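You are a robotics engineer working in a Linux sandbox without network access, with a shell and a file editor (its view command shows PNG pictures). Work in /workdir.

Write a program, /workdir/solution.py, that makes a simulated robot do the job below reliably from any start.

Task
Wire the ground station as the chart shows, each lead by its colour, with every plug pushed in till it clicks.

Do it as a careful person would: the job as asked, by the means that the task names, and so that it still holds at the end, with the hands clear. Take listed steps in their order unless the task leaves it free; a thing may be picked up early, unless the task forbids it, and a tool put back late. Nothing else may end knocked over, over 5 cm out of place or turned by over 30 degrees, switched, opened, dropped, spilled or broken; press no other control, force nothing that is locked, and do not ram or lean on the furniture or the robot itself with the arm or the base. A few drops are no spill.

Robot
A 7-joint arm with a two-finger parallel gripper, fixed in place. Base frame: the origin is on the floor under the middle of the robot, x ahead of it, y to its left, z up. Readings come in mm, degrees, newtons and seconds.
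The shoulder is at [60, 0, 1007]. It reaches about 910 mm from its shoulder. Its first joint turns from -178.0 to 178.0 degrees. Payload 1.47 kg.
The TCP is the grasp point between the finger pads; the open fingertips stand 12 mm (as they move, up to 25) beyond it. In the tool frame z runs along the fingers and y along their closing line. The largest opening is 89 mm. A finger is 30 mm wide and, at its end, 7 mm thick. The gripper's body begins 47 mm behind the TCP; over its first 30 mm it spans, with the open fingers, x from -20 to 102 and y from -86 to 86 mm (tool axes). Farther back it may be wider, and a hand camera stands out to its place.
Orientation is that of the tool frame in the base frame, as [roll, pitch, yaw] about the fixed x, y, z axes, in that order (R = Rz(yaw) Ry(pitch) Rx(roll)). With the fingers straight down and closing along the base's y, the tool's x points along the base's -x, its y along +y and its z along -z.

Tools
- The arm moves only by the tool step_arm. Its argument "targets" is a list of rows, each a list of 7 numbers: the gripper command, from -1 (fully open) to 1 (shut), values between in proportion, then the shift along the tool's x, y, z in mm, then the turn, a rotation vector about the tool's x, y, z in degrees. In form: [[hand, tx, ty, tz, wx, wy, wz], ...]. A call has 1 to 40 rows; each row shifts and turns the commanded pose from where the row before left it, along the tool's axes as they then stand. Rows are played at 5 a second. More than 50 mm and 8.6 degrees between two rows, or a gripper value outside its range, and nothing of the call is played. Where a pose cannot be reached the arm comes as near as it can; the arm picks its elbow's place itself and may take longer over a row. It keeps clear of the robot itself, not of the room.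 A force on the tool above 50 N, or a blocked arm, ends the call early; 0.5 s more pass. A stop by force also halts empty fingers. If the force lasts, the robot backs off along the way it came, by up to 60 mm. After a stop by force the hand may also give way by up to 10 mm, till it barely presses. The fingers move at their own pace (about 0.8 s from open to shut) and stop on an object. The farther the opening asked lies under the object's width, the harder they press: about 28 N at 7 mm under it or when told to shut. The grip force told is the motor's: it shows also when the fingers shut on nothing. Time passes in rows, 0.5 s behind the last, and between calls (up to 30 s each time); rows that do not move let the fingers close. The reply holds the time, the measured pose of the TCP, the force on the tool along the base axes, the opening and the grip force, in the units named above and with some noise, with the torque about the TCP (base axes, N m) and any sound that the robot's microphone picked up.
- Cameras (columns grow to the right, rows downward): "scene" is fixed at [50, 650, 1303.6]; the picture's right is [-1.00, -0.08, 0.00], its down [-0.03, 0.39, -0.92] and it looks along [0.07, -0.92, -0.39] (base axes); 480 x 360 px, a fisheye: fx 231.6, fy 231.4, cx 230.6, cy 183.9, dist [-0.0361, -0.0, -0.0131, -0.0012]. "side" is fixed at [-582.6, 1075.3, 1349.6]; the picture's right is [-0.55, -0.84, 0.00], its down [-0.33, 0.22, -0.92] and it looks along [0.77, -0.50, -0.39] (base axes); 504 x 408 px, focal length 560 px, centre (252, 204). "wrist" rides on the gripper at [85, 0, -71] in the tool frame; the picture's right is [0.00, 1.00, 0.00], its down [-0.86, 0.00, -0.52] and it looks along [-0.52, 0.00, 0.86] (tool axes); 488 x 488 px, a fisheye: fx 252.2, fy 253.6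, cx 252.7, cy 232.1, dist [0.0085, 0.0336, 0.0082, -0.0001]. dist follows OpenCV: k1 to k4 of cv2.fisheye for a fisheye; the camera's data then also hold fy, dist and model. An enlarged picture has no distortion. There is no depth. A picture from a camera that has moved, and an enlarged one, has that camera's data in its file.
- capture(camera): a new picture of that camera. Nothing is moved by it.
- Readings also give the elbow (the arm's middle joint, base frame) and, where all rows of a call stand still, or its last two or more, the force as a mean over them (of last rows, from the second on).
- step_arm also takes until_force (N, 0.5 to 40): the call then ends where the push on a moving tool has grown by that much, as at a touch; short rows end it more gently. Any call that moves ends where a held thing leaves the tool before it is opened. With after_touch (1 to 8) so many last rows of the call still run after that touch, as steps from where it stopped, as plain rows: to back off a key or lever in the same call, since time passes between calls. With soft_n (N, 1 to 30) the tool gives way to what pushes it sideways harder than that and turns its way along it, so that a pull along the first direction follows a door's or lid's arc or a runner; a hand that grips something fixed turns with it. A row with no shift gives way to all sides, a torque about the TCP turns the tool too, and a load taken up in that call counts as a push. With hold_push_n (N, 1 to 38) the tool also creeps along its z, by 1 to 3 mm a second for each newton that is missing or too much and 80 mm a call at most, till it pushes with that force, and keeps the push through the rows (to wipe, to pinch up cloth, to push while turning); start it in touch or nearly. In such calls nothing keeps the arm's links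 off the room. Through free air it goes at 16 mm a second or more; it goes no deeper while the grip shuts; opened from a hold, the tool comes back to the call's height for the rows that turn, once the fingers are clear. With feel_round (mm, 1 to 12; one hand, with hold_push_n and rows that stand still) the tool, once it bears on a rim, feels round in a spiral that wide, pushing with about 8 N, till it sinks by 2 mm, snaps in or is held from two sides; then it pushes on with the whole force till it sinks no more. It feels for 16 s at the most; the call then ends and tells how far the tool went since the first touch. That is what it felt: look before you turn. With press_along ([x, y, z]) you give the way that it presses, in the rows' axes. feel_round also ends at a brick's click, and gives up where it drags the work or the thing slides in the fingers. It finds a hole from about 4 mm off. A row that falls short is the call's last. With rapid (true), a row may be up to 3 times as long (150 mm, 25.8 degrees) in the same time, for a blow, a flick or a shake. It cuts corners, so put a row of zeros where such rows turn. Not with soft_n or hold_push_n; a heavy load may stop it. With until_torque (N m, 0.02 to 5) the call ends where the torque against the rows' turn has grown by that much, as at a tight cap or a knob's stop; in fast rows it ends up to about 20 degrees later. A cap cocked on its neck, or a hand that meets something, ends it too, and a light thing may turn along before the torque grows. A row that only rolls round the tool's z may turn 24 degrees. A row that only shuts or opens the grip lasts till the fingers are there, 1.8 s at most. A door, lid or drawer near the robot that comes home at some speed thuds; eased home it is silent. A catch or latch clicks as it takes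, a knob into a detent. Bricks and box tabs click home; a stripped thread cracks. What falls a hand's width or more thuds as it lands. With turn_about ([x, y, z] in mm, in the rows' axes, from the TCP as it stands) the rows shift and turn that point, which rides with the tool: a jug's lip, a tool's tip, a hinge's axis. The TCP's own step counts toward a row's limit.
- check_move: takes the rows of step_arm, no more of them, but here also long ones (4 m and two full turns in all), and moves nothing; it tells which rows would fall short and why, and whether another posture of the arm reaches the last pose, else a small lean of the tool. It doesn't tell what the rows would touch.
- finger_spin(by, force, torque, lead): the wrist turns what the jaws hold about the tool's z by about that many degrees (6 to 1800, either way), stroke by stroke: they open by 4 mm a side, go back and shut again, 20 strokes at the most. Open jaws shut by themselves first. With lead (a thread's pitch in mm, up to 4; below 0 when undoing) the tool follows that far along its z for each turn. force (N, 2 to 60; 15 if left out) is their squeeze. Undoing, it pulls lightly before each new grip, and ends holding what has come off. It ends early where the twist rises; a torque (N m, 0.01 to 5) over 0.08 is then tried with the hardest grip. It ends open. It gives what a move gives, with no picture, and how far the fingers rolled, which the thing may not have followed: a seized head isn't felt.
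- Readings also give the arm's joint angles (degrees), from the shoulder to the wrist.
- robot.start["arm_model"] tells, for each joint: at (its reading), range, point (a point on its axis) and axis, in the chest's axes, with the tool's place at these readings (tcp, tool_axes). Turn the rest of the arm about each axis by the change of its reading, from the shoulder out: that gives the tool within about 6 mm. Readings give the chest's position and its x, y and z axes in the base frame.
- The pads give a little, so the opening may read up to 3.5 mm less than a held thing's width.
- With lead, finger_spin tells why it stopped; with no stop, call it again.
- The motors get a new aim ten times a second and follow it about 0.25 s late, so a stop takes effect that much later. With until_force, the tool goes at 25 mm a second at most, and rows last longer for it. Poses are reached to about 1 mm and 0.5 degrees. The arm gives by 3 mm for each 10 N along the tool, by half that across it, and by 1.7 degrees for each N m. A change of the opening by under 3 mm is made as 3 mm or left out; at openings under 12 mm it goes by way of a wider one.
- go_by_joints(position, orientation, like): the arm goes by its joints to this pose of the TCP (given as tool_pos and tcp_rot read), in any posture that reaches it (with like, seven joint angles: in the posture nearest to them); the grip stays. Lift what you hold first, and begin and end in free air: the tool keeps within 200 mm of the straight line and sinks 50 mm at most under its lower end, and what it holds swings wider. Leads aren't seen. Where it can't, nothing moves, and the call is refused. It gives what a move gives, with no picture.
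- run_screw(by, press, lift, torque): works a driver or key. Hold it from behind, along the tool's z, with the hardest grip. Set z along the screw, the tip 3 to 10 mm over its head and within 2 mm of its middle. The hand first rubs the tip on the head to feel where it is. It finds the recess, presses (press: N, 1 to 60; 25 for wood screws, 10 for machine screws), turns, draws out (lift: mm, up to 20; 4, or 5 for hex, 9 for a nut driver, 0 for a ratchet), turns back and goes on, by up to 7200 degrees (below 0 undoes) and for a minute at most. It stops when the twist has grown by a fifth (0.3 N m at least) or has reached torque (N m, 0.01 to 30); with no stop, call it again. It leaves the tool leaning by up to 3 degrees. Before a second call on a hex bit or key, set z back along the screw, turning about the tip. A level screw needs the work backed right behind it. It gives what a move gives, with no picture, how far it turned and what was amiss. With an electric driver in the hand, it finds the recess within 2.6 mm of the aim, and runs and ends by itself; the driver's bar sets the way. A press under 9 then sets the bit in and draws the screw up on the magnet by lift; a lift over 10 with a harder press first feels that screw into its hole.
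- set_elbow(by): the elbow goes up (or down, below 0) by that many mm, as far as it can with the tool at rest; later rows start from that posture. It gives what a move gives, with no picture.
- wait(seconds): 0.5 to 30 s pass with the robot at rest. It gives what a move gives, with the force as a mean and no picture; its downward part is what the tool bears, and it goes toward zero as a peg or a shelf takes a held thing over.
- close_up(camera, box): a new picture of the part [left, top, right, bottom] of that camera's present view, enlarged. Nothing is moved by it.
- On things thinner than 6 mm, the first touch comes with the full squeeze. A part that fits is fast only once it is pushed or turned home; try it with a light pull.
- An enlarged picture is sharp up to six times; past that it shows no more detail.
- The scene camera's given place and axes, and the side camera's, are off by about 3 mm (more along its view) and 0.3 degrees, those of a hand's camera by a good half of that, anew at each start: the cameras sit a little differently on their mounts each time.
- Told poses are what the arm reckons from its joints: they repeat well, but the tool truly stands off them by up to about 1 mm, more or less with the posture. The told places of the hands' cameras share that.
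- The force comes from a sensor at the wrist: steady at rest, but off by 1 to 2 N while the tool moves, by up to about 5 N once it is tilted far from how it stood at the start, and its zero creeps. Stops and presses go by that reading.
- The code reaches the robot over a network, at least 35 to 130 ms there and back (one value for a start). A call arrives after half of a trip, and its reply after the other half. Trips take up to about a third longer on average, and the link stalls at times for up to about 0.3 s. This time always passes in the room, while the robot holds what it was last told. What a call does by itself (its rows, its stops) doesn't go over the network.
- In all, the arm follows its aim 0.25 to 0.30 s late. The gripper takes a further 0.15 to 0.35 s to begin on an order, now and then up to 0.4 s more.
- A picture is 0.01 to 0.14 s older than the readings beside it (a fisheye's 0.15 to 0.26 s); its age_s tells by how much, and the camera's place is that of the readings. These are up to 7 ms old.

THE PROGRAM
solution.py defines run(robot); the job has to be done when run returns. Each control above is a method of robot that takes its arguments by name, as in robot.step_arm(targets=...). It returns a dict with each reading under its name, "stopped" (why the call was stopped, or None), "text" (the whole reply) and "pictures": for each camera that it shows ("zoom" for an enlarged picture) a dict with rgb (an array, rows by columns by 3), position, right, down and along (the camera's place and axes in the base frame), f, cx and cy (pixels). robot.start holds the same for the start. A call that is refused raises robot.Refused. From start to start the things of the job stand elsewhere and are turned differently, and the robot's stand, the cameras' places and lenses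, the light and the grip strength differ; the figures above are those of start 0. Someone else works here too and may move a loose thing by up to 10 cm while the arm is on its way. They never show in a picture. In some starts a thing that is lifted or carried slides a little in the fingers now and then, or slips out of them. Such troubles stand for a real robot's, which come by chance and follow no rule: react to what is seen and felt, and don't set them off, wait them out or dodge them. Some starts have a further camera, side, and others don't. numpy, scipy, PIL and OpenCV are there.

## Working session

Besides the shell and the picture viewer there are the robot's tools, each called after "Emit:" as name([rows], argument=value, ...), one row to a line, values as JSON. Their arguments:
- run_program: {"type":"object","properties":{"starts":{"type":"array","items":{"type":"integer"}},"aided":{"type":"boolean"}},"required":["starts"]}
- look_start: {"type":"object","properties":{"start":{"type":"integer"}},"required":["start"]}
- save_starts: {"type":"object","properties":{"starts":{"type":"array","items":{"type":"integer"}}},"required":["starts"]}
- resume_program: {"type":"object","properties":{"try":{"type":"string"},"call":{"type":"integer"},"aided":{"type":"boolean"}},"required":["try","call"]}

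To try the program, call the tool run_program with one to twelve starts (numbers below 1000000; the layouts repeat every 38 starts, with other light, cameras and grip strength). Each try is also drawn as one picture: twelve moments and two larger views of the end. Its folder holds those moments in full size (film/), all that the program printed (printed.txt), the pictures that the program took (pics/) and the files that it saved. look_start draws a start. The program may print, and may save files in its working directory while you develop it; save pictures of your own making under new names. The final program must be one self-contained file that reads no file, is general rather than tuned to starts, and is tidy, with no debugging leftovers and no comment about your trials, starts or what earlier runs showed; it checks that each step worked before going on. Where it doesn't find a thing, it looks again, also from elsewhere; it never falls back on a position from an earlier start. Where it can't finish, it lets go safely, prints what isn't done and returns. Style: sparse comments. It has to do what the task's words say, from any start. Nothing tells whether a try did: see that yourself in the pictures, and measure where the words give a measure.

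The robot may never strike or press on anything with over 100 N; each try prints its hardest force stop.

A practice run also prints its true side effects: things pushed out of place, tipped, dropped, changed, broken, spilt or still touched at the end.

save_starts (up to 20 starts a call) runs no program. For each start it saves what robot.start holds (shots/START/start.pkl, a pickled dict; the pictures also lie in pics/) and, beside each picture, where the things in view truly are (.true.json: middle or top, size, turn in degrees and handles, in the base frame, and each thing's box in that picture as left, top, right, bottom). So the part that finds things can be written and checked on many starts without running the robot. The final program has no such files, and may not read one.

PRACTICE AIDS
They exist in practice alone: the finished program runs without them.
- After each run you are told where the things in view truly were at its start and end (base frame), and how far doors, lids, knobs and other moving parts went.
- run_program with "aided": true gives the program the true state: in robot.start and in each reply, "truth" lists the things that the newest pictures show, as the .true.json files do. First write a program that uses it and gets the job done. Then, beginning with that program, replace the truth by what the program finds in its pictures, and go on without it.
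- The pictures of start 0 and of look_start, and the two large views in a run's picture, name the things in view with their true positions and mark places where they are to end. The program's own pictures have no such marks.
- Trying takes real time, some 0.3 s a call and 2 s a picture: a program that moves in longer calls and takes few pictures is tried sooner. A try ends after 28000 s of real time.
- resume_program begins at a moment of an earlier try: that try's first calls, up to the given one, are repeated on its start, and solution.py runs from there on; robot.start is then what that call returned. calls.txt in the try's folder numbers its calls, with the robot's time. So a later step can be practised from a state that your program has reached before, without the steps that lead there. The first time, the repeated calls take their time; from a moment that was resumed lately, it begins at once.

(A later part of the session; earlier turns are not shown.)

View /tmp/a.png

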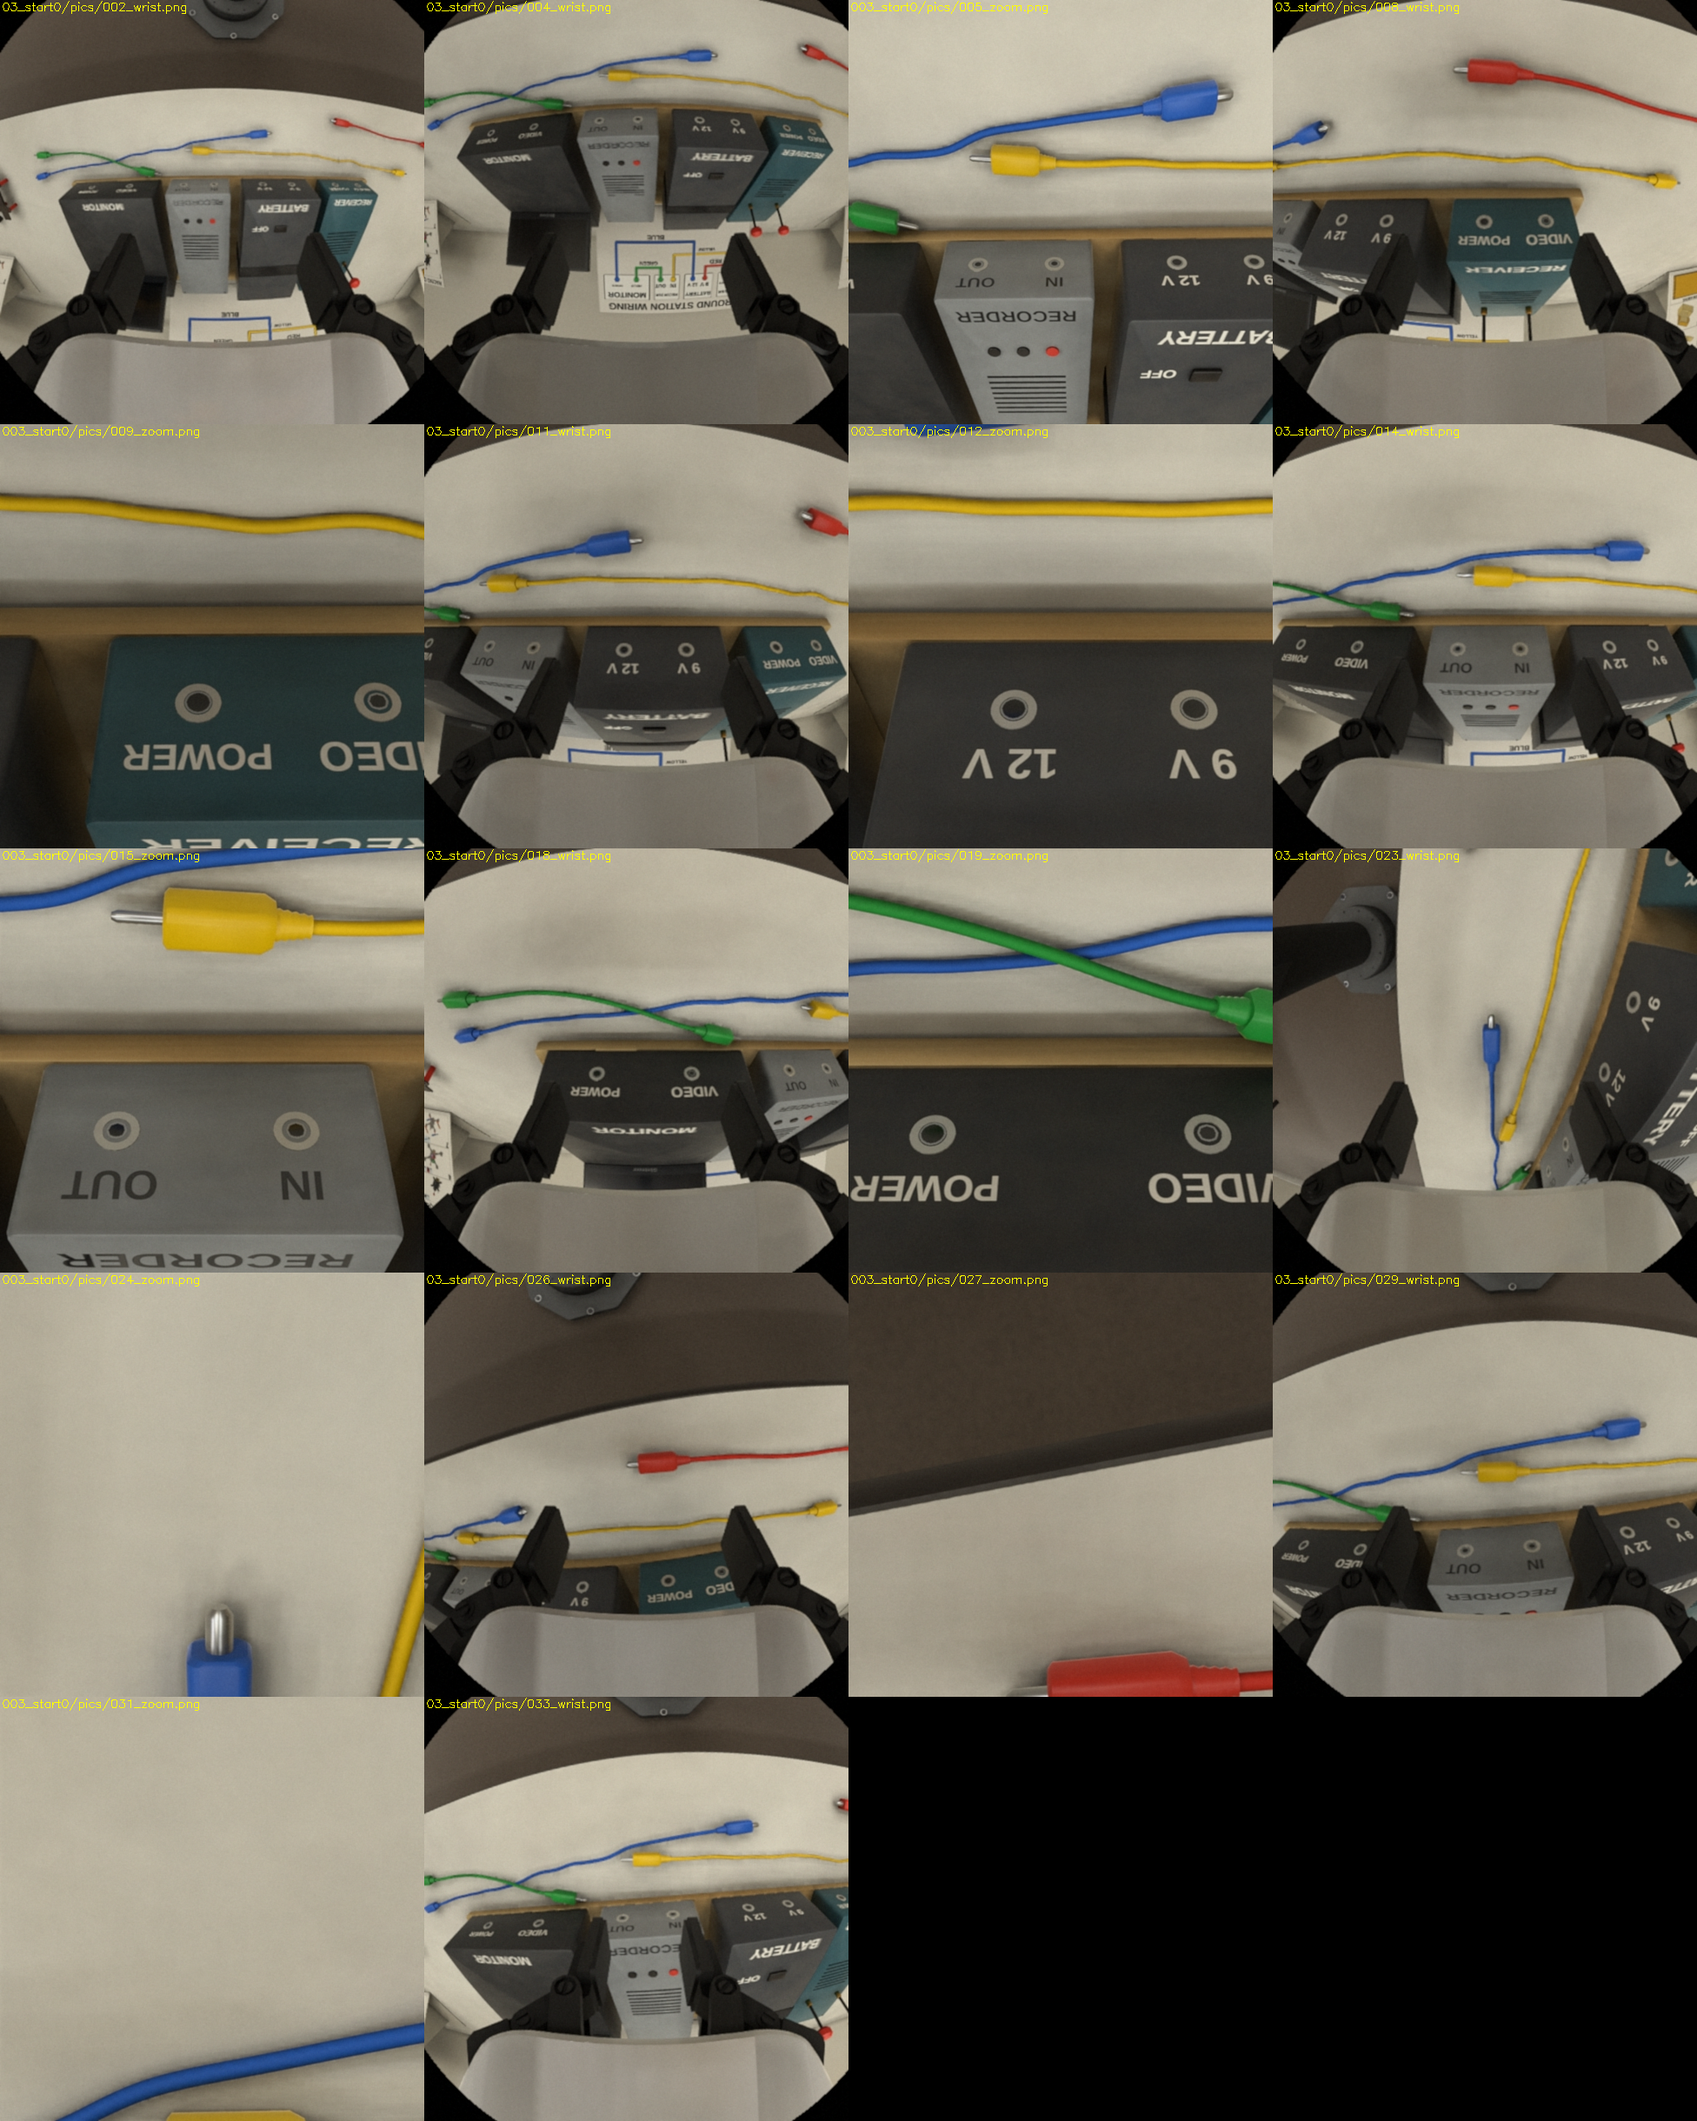

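View /workdir/runs/003_start0/film.png

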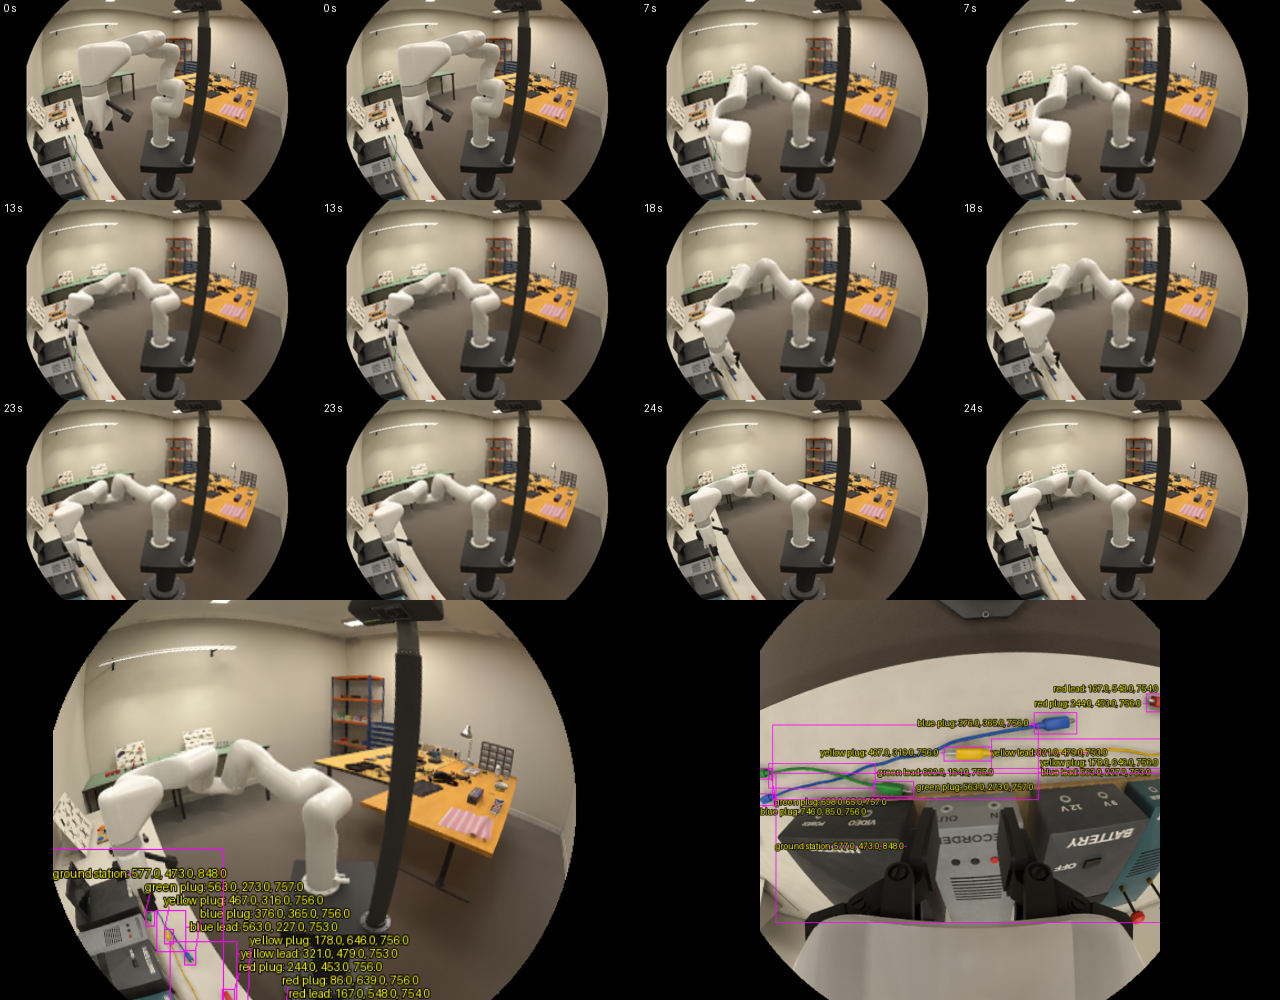

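```bash
cd /workdir; cat > dev.py <<'E'
import numpy as np, cv2, json, pickle, glob
from scipy.spatial.transform import Rotation as Rot
def load(p):
    d=json.load(open(p[:-4]+'.json')); d={k:(np.array(v) if isinstance(v,list) else v) for k,v in d.items()}
    d['rgb']=cv2.imread(p)[:,:,::-1].copy(); return d
def axes(c):
    M=np.array([c['right'],c['down'],c['along']],float);u,_,v=np.linalg.svd(M);return u@v
def proj(c,P):
    q=(np.asarray(P,float)-c['position'])@axes(c).T
    if c.get('model')=='fisheye':
        r=np.hypot(q[...,0],q[...,1])+1e-9;t=np.arctan2(r,q[...,2]);k=c['dist'];t2=t*t
        s=t*(1+t2*(k[0]+t2*(k[1]+t2*(k[2]+t2*k[3]))))/r
    else: s=1/q[...,2]
    return np.stack([c['cx']+c['f']*q[...,0]*s,c['cy']+c.get('fy',c['f'])*q[...,1]*s],-1)
def ray(c,uv):
    uv=np.asarray(uv,float);x=(uv[...,0]-c['cx'])/c['f'];y=(uv[...,1]-c['cy'])/c.get('fy',c['f'])
    if c.get('model')=='fisheye':
        d=np.hypot(x,y)+1e-9;t=d.copy();k=c['dist']
        for _ in range(12):
            t2=t*t;t=t-(t*(1+t2*(k[0]+t2*(k[1]+t2*(k[2]+t2*k[3]))))-d)/(1+t2*(3*k[0]+t2*(5*k[1]+t2*(7*k[2]+9*t2*k[3]))))
        v=np.stack([x/d*np.sin(t),y/d*np.sin(t),np.cos(t)],-1)
    else:
        v=np.stack([x,y,np.ones_like(x)],-1);v/=np.linalg.norm(v,axis=-1,keepdims=True)
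    return v@axes(c)
def tri(obs):
    A=np.zeros((3,3));b=np.zeros(3)
    for c,uv in obs:
        d=ray(c,uv);M=np.eye(3)-np.outer(d,d);A+=M;b+=M@c['position']
    P=np.linalg.solve(A,b);return P,[np.round(proj(c,P)-uv,1) for c,uv in obs]
def rz(a): return Rot.from_euler('z',a,degrees=True).as_matrix()
def ry(a): return Rot.from_euler('y',a,degrees=True).as_matrix()
def warp(c,o,u,v,w,h,res):
    X,Y=np.meshgrid(np.arange(w)*res,np.arange(h)*res)
    uv=proj(c,o+X[...,None]*u+Y[...,None]*v).astype(np.float32)
    return cv2.remap(c['rgb'],uv[...,0],uv[...,1],cv2.INTER_CUBIC)
E
cat > g1.py <<'E'
from dev import *
R='runs/003_start0/pics/'
O=np.array([577,473,0.]);S=rz(-45)
out=[]
for n in ['004_wrist','008_wrist','011_wrist','014_wrist','018_wrist','029_wrist']:
    c=load(R+n+'.png')
    im=warp(c,O+S@np.array([-320,-132,850]),S[:,0],np.array([0,0,-1.]),1920,330,1/3)
    for x in range(-300,301,50): cv2.line(im,((x+320)*3,0),((x+320)*3,10),(255,0,0));cv2.putText(im,str(x),((x+320)*3,22),0,.4,(255,0,0))
    for z in range(750,851,10): cv2.putText(im,'-'+str(z),(0,(850-z)*3+4),0,.4,(255,0,0))
    out.append(im)
cv2.imwrite('/tmp/a.png',np.vstack(out)[:,:,::-1])
E
python3 g1.py
```

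```text
(no output)
```

View /tmp/a.png

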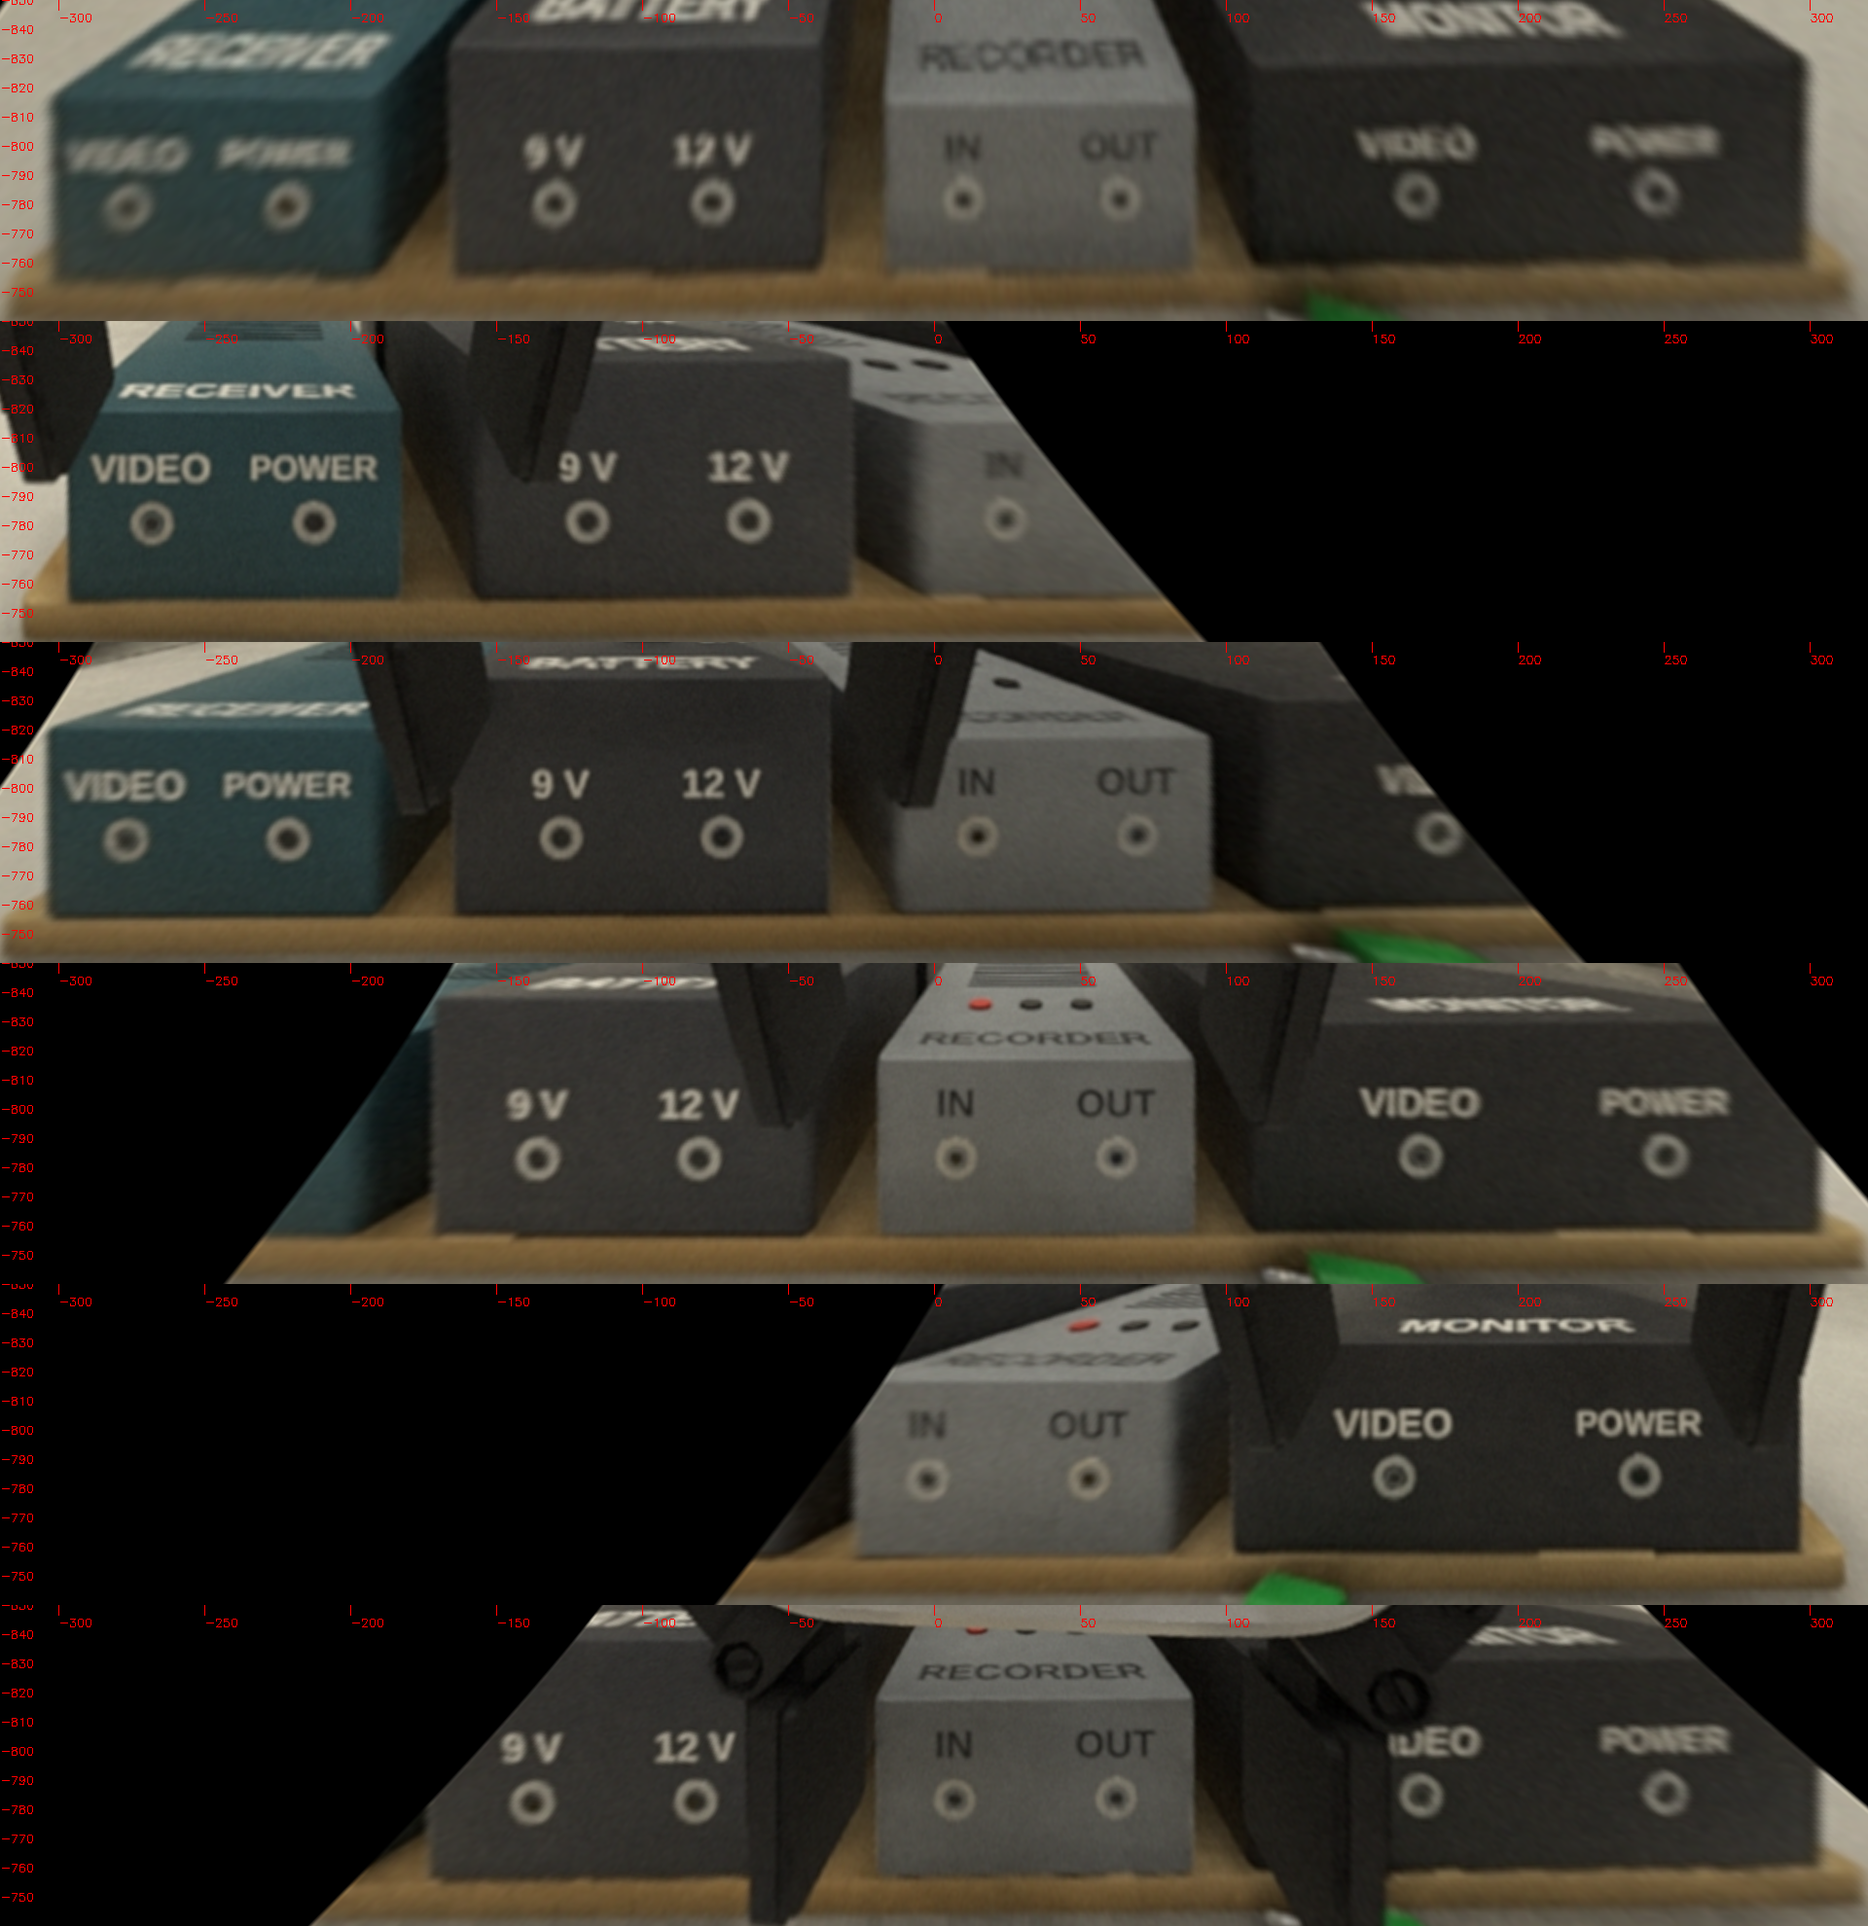

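```bash
cd /workdir; cat > g2.py <<'E'
from dev import *
R='runs/003_start0/pics/'
O=np.array([577,473,0.]);S=rz(-45)
k=1920/1901
pts={'004_wrist':{0:(130,210),1:(292,208),2:(564,206),3:(725,205),4:(980,203),5:(1140,203),6:(1441,198),7:(1685,197)},
'008_wrist':{0:(154,533),1:(319,531),2:(597,530),3:(762,530),4:(1024,528)},
'011_wrist':{0:(128,855),1:(293,853),2:(571,852),3:(734,852),4:(994,850),5:(1158,850),6:(1464,847)},
'014_wrist':{2:(547,1179),3:(711,1179),4:(973,1178),5:(1136,1178),6:(1446,1176),7:(1695,1176)},
'018_wrist':{4:(944,1505),5:(1108,1505),6:(1419,1502),7:(1668,1502)},
'029_wrist':{2:(541,1834),3:(708,1833),4:(971,1831),5:(1136,1830),6:(1446,1826),7:(1695,1824)}}
obs={i:[] for i in range(8)}
for j,(n,d) in enumerate(pts.items()):
    c=load(R+n+'.png')
    for i,(x,y) in d.items():
        P=O+S@np.array([-320+x*k/3,-132,850-(y*k-330*j)/3]);obs[i].append((c,proj(c,P)))
for i in obs:
    P,r=tri(obs[i]);print(i,np.round(S.T@(P-O),1),r)
E
python3 g2.py
cat > kin.py <<'E'
from dev import *
M=pickle.load(open('shots/0/start.pkl','rb'))['arm_model']
def fk(q,M=M,base=np.array([0,0,1007.])):
    R=np.eye(3);t=np.zeros(3);pts=[];ax=[]
    for a,p,u,qq in zip(M['at'],M['point'],M['axis'],q):
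        p=np.array(p);u=np.array(u)/np.linalg.norm(u)
        pts.append(R@p+t+base);ax.append(R@u)
        r=Rot.from_rotvec(u*np.radians(qq-a)).as_matrix()
        t=t+R@(p-r@p);R=R@r
    return R@M['tcp']+t+base,R@np.array(M['tool_axes']).T,np.array(pts),np.array(ax)
if __name__=='__main__':
    np.set_printoptions(precision=1,suppress=True)
    for q in ([0]*7,[146.4, -44.4, -76.2, 99.8, -42.7, 92.4, -152.2],[126.8, -66.1, -95.1, 117.5, -77.1, 55.9, -161.5]):
        p,R,pts,ax=fk(q);print(p,Rot.from_matrix(R).as_euler('xyz',degrees=True));print(pts);print(ax)
E
python3 kin.py
```

```text
0 [-266.  -140.5  787.6] [array([ 0.2, -0.9]), array([0.7, 1.6]), array([-0.9,  0. ])]
1 [-213.5 -140.4  788.2] [array([ 0.2, -1. ]), array([0.7, 1.7]), array([-1.,  0.])]
2 [-125.6 -141.5  789.7] [array([ 0.8, -1.3]), array([0.1, 2. ]), array([0.1, 0.5]), array([-0.1,  0.4]), array([-1.6, -0.6])]
3 [ -73.8 -141.3  789.6] [array([ 0.8, -1.4]), array([0.4, 1.9]), array([-0.2,  0.6]), array([-0.3,  0.6]), array([-1.4, -0.9])]
4 [   9.  -140.8  789.7] [array([ 0.4, -1.5]), array([0.8, 1.5]), array([-0.1,  0.2]), array([-0.1,  0.7]), array([0.1, 0.6]), array([-1.5, -1.3])]
5 [  61.  -140.   789.5] [array([ 0.3, -1. ]), array([0.6, 0.6]), array([-0.3,  1. ]), array([-0.3,  1. ]), array([-0.7, -1.2])]
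6 [ 160.1 -139.2  789.9] [array([-0.2, -1. ]), array([0.4, 0.5]), array([0.2, 1.2]), array([-0.5,  1.1]), array([ 0.2, -1.2])]
7 [ 240.1 -138.7  789.9] [array([-0.2, -0.8]), array([0.2, 1.4]), array([-0.6,  1.4]), array([ 0.8, -1.2])]
[ -41.    -0.1 1889.3] [   0.   -0. -180.]
[[  60.     0.  1007. ]
 [  60.     0.  1007. ]
 [  60.     0.  1300. ]
 [ 112.5    0.1 1300. ]
 [  35.     0.  1642.5]
 [  35.     0.  1642.5]
 [ -40.9    0.  1739.5]]
[[ 0.  0.  1.]
 [-0.  1.  0.]
 [ 0. -0.  1.]
 [-0.  1. -0.]
 [ 0. -0.  1.]
 [-0.  1. -0.]
 [ 0.  0.  1.]]
[ 422.2  316.8 1049.8] [ 179.8   -0.  -134.7]
[[  60.     0.  1007. ]
 [  60.     0.  1007. ]
 [ 230.7 -113.4 1216.3]
 [ 251.5  -66.  1225.1]
 [ 400.7  243.7 1296.6]
 [ 400.7  243.7 1296.6]
 [ 422.6  316.6 1199.6]]
[[ 0.   0.   1. ]
 [-0.6 -0.8  0. ]
 [ 0.6 -0.4  0.7]
 [-0.7  0.2  0.7]
 [ 0.3  1.   0. ]
 [-1.   0.3  0. ]
 [-0.   0.  -1. ]]
[583.7 197.6 850.2] [-179.9   20.  -135.1]
[[  60.     0.  1007. ]
 [  60.     0.  1007. ]
 [ 220.4 -214.5 1125.7]
 [ 263.5 -184.6 1121.5]
 [ 492.7   73.6 1057.6]
 [ 492.7   73.6 1057.6]
 [ 547.3  161.7  991. ]]
[[ 0.   0.   1. ]
 [-0.8 -0.6  0. ]
 [ 0.5 -0.7  0.4]
 [-0.2  0.4  0.9]
 [ 0.5  0.8 -0.3]
 [-0.9  0.5 -0.1]
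 [ 0.2  0.2 -0.9]]
```

```bash
cd /workdir; cat > g3.py <<'E'
from dev import *
R='runs/003_start0/pics/'
out=[]
for n,P,yaw in [('015_zoom',(467,316),-139),('029_wrist',(467,316),-139),('026_wrist',(244,453),-140),('023_wrist',(376,365),53),('011_wrist',(376,365),53),('008_wrist',(244,453),-140)]:
    c=load(R+n+'.png');S=rz(yaw+90)
    im=warp(c,np.array([*P,756.5])+S@np.array([-40,20,0]),S[:,0],-S[:,1],800,400,0.1)
    for x in range(-35,40,5): cv2.line(im,((x+40)*10,0),((x+40)*10,400 if x%10==0 else 10),(255,0,0));cv2.putText(im,str(x),((x+40)*10,22),0,.4,(255,0,0))
    cv2.line(im,(0,200),(800,200),(255,0,0))
    out.append(im)
cv2.imwrite('/tmp/a.png',np.hstack([np.vstack(out[:3]),np.vstack(out[3:])])[:,:,::-1])
E
python3 g3.py
```

```text
(no output)
```

View /tmp/a.png

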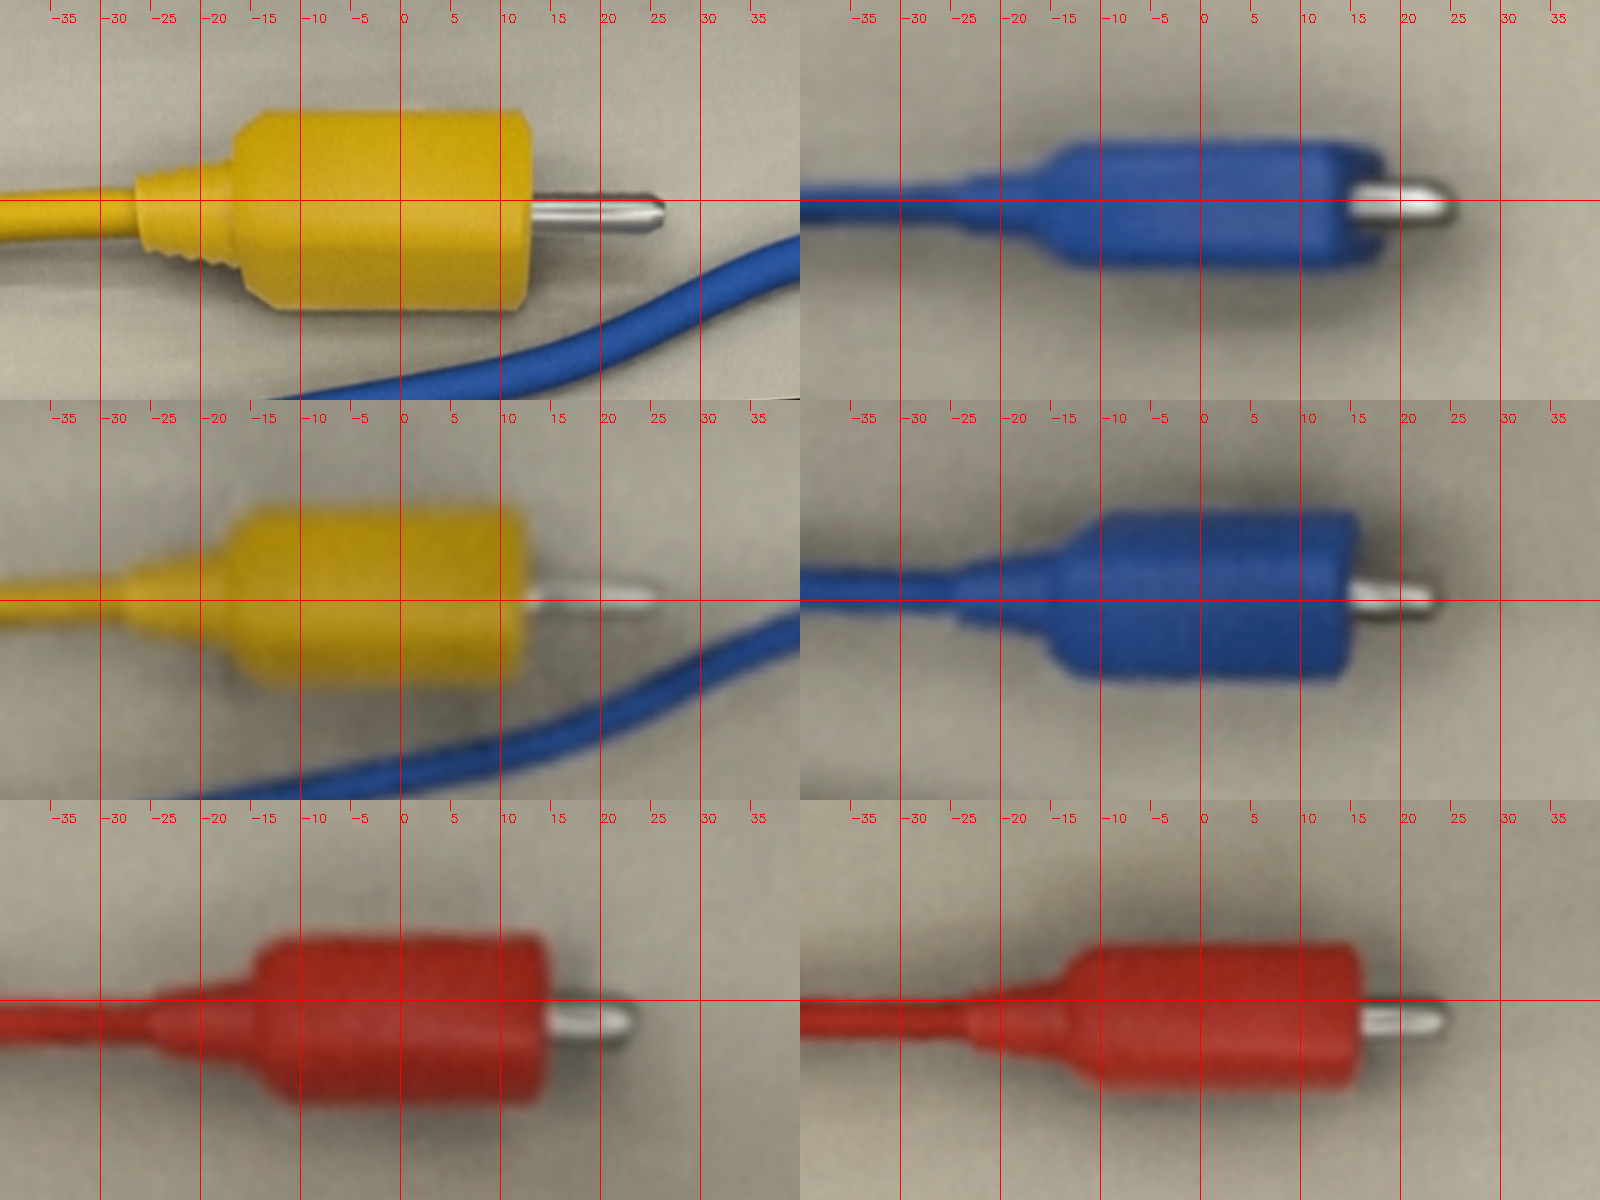

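```bash
cd /workdir; cat > proto_head.py <<'E'
import numpy as np, cv2, pickle
from scipy.spatial.transform import Rotation as Rot
def rz(a): return Rot.from_euler('z',a,degrees=True).as_matrix()
def ry(a): return Rot.from_euler('y',a,degrees=True).as_matrix()
DOWN=np.diag([1.,-1,-1])
SX=[-266,-214,-126,-74,9,61,160,240]
class B:
    def __init__(s,robot): s.robot=robot;s.r=robot.start;s.g=-1
    def pose(s): return np.array(s.r['tool_pos']),Rot.from_euler('xyz',s.r['tcp_rot'],degrees=True).as_matrix()
    def show(s,tag=''):
        r=s.r;extra=[l for l in r['text'].split('\n') if not l.startswith(('time_s','tool_pos','tcp_rot','contact_f','moment','grip_w','finger_f','joint','elbow','chest'))]
        print(tag,r['time_s'],r['tool_pos'],r['tcp_rot'],'F',r['contact_force'],'M',r['moment'],'w',r['grip_width'],r['finger_force'],np.round(r['joint angles']).astype(int).tolist(),r['stopped'],extra)
    def step(s,rows,tag='',**k):
        s.r=s.robot.step_arm(targets=[[float(x) for x in r] for r in rows],**k);s.show(tag)
    def width(s,w): s.g=float(np.clip(1-2*w/89,-1,1))
    def go(s,p,R,v=40,hold=1,tag='',**k):
        p0,R0=s.pose(); w=Rot.from_matrix(R0.T@R).as_rotvec()
        n=int(max(1,np.ceil(np.linalg.norm(p-p0)/v),np.ceil(np.degrees(np.linalg.norm(w))/8)))
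        rows=[];Rc=R0
        for i in range(n):
            rows.append([s.g,*(Rc.T@(p-p0)/n),*np.degrees(w/n)]);Rc=Rc@Rot.from_rotvec(w/n).as_matrix()
        rows+=[[s.g,0,0,0,0,0,0]]*hold
        s.step(rows,tag+' want %s'%np.round(p,1),**k)
    def snap(s,cam='wrist'): 
        r=s.robot.capture(camera=cam);s.truth=r.get('truth');return r
E
cat proto_head.py > solution.py; cat >> solution.py <<'E'
def run(robot):
    b=B(robot)
    O=np.array([577,473,0.]);S=rz(-44.7)
    def W(x,y,z): return O+S@np.array([x,y,z])
    N=45.3
    b.go(W(-200,-280,1000),rz(140)@DOWN)
    for w in (26,13):
        b.width(w)
        b.go(W(-380,-160,800),rz(130)@DOWN)
        b.go(W(-380,-160,760),rz(130)@DOWN,v=3,until_force=3,tag='touch')
        b.step([[b.g,0,0,0,0,0,0]]*3)
        b.go(W(-380,-160,800),rz(130)@DOWN)
    def do(c,yaw,pin,sx):
        u=rz(yaw)[:,0];R=rz(yaw)@DOWN
        face=np.array([c[0],c[1],0.])+u*(14.5 if pin<12 else 12.5)
        g=face-19*u
        b.width(28)
        b.go(g+[0,0,850],R);b.snap()
        b.go(g+[0,0,790],R);b.snap()
        b.go(g+[0,0,776.5],R,v=5,until_force=5)
        b.g=1;b.step([[1,0,0,0,0,0,0]]*4,'shut');b.snap()
        b.go(g+[0,0,820],R,v=10);b.snap();robot.close_up(camera='wrist',box=[190,190,310,310])
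        R=rz(N)@DOWN
        b.go(W(sx,-140-19-pin-35,815),R,v=20);b.snap();robot.close_up(camera='wrist',box=[190,190,310,310]);b.snap('side')
        b.go(W(sx,-140-19-pin-4,810),R,v=10,hold=3);b.snap()
        for i in range(pin+9):
            b.step([[1,1,0,0,0,0,0]]+[[1,0,0,0,0,0,0]]*2,'push')
            if np.linalg.norm(b.r['contact_force'])>30: break
        b.snap('side')
        b.width(26);b.step([[b.g,0,0,0,0,0,0]]*3,'open')
        b.go(b.pose()[0]+[0,0,90],R);b.snap();b.snap('side')
        print([t for t in b.truth if 'red' in t['name']])
    do((244,453),-50,10,SX[2])
    t=[t for t in b.truth if t['name']=='red plug' and t['centre'][2]<770][0]
    do(t['centre'],t['yaw']+90,10,SX[1])
E
```

```text
(no output)
```

Emit:
run_program(starts=[0], aided=true)

```text
start 0: the program ran to its end; ended at 103 s after 89 calls; force stops 0; side effects: none; picture: runs/004_start0/film.png
truly, at the start (base frame, mm): red lead middle [167.0, 548.0, 754.0]; red plug middle [86.0, 639.0, 756.0], turned 40.0 degrees; red plug middle [244.0, 453.0, 756.0], turned -140.0 degrees; yellow lead middle [321.0, 479.0, 753.0]; yellow plug middle [178.0, 646.0, 756.0], turned 41.0 degrees; yellow plug middle [467.0, 316.0, 756.0], turned -139.0 degrees; green lead middle [622.0, 164.0, 755.0]; green plug middle [563.0, 273.0, 757.0], turned 28.0 degrees; green plug middle [698.0, 65.0, 757.0], turned -140.0 degrees; blue lead middle [563.0, 227.0, 753.0]; blue plug middle [376.0, 365.0, 756.0], turned 53.0 degrees; ground station middle [577.0, 473.0, 848.0], turned -45.0 degrees
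truly, at the end (base frame, mm): red lead middle [299.0, 433.0, 761.0]; red plug middle [310.0, 510.0, 781.0], turned -48.0 degrees; red plug middle [375.0, 446.0, 783.0], turned -40.0 degrees; yellow lead middle [320.0, 479.0, 753.0]; yellow plug middle [178.0, 646.0, 757.0], turned 41.0 degrees; yellow plug middle [467.0, 316.0, 757.0], turned -139.0 degrees; green lead middle [622.0, 164.0, 755.0]; green plug middle [563.0, 273.0, 757.0], turned 28.0 degrees; green plug middle [698.0, 65.0, 757.0], turned -140.0 degrees; blue lead middle [563.0, 227.0, 753.0]; blue plug middle [376.0, 365.0, 756.0], turned 53.0 degrees; ground station middle [577.0, 473.0, 848.0], turned -45.0 degrees; controller box middle [76.0, 839.0, 759.0], turned -37.0 degrees; wiring chart middle [709.0, 717.0, 883.0], turned -46.0 degrees
-10, 105, 7, 47, 14] None ['mean force: [-6.13, -6.99, 2.76]']
push 89.4 [307.1, 505.1, 809.9] [-179.8, 0.7, 45.3] F [-7.8, -9.8, 4.2] M [-0.11, 0.09, -0.04] w 12.7 28.1 [72, 29, -10, 105, 7, 47, 14] None ['mean force: [-7.85, -9.66, 4.18]']
push 90.6 [307.1, 505.2, 810.0] [-179.9, 0.9, 45.3] F [-9.3, -12.3, 5.6] M [-0.15, 0.14, -0.05] w 12.7 28.2 [72, 30, -10, 104, 7, 48, 14] None ['mean force: [-9.4, -12.01, 5.46]']
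push 91.8 [307.1, 505.2, 810.0] [-179.9, 0.9, 45.3] F [-9.7, -12.1, 5.6] M [-0.17, 0.08, -0.05] w 12.7 28.4 [72, 30, -10, 104, 7, 48, 14] None ['mean force: [-9.58, -12.24, 5.56]']
push 93.0 [307.2, 505.3, 810.1] [-179.9, 1.0, 45.3] F [-11.3, -15.0, 7.1] M [-0.19, 0.13, -0.07] w 12.7 27.8 [72, 30, -10, 104, 7, 48, 14] None ['mean force: [-11.43, -15.0, 7.08]']
push 94.2 [307.2, 505.3, 810.1] [-179.9, 1.1, 45.4] F [-12.8, -15.7, 7.7] M [-0.23, 0.13, -0.06] w 12.7 28.0 [72, 30, -10, 104, 7, 48, 14] None ['mean force: [-12.75, -15.82, 7.63]']
push 95.5 [307.2, 505.4, 810.2] [-180.0, 1.2, 45.3] F [-13.5, -17.9, 8.5] M [-0.23, 0.11, -0.09] w 12.7 27.4 [72, 30, -10, 104, 7, 48, 14] None ['mean force: [-13.37, -17.83, 8.55]']
push 96.7 [307.2, 505.5, 810.2] [-180.0, 1.4, 45.3] F [-15.2, -20.6, 10.0] M [-0.29, 0.15, -0.11] w 12.7 27.8 [72, 30, -10, 103, 7, 48, 14] None ['mean force: [-15.17, -20.58, 9.96]']
push 97.9 [307.6, 505.7, 810.2] [180.0, 1.5, 45.3] F [-16.3, -21.4, 10.4] M [-0.29, 0.19, -0.1] w 12.7 28.0 [72, 30, -10, 103, 7, 49, 14] None ['mean force: [-16.41, -21.34, 10.35]']
push 99.1 [307.9, 506.2, 809.3] [-180.0, 1.7, 45.3] F [-17.3, -22.4, 10.1] M [-0.33, 0.18, -0.09] w 12.7 28.1 [72, 30, -10, 103, 7, 49, 14] None ['mean force: [-17.22, -22.46, 10.05]']
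open 101.6 [307.9, 506.1, 809.6] [-180.0, 1.7, 45.3] F [0.0, 0.1, -0.1] M [-0.01, 0.0, 0.0] w 25.6 0.1 [72, 30, -9, 103, 7, 49, 14] None ['mean force: [-0.13, -0.17, -0.2]']
 want [307.9 506.1 899.6] 103.0 [314.9, 512.0, 900.0] [-179.8, -1.7, 45.3] F [0.2, 0.2, -0.3] M [-0.02, 0.02, -0.01] w 25.6 0.0 [72, 22, -10, 100, 4, 56, 16] None []
[{'name': 'red lead', 'centre': [299.0, 433.0, 761.0], 'corners': [[265.0, 444.0, 754.0], [311.0, 399.0, 756.0], [361.0, 430.0, 777.0], [295.0, 496.0, 774.0]], 'top_z': 777.0}, {'name': 'red plug', 'centre': [310.0, 510.0, 781.0], 'size': [13.0, 13.0, 48.0], 'yaw': -48.0, 'tilt': 110, 'foot_top_z': [767.0, 796.0]}, {'name': 'red plug', 'centre': [375.0, 446.0, 783.0], 'size': [13.0, 13.0, 48.0], 'yaw': -40.0, 'tilt': 106, 'foot_top_z': [770.0, 796.0]}]
```

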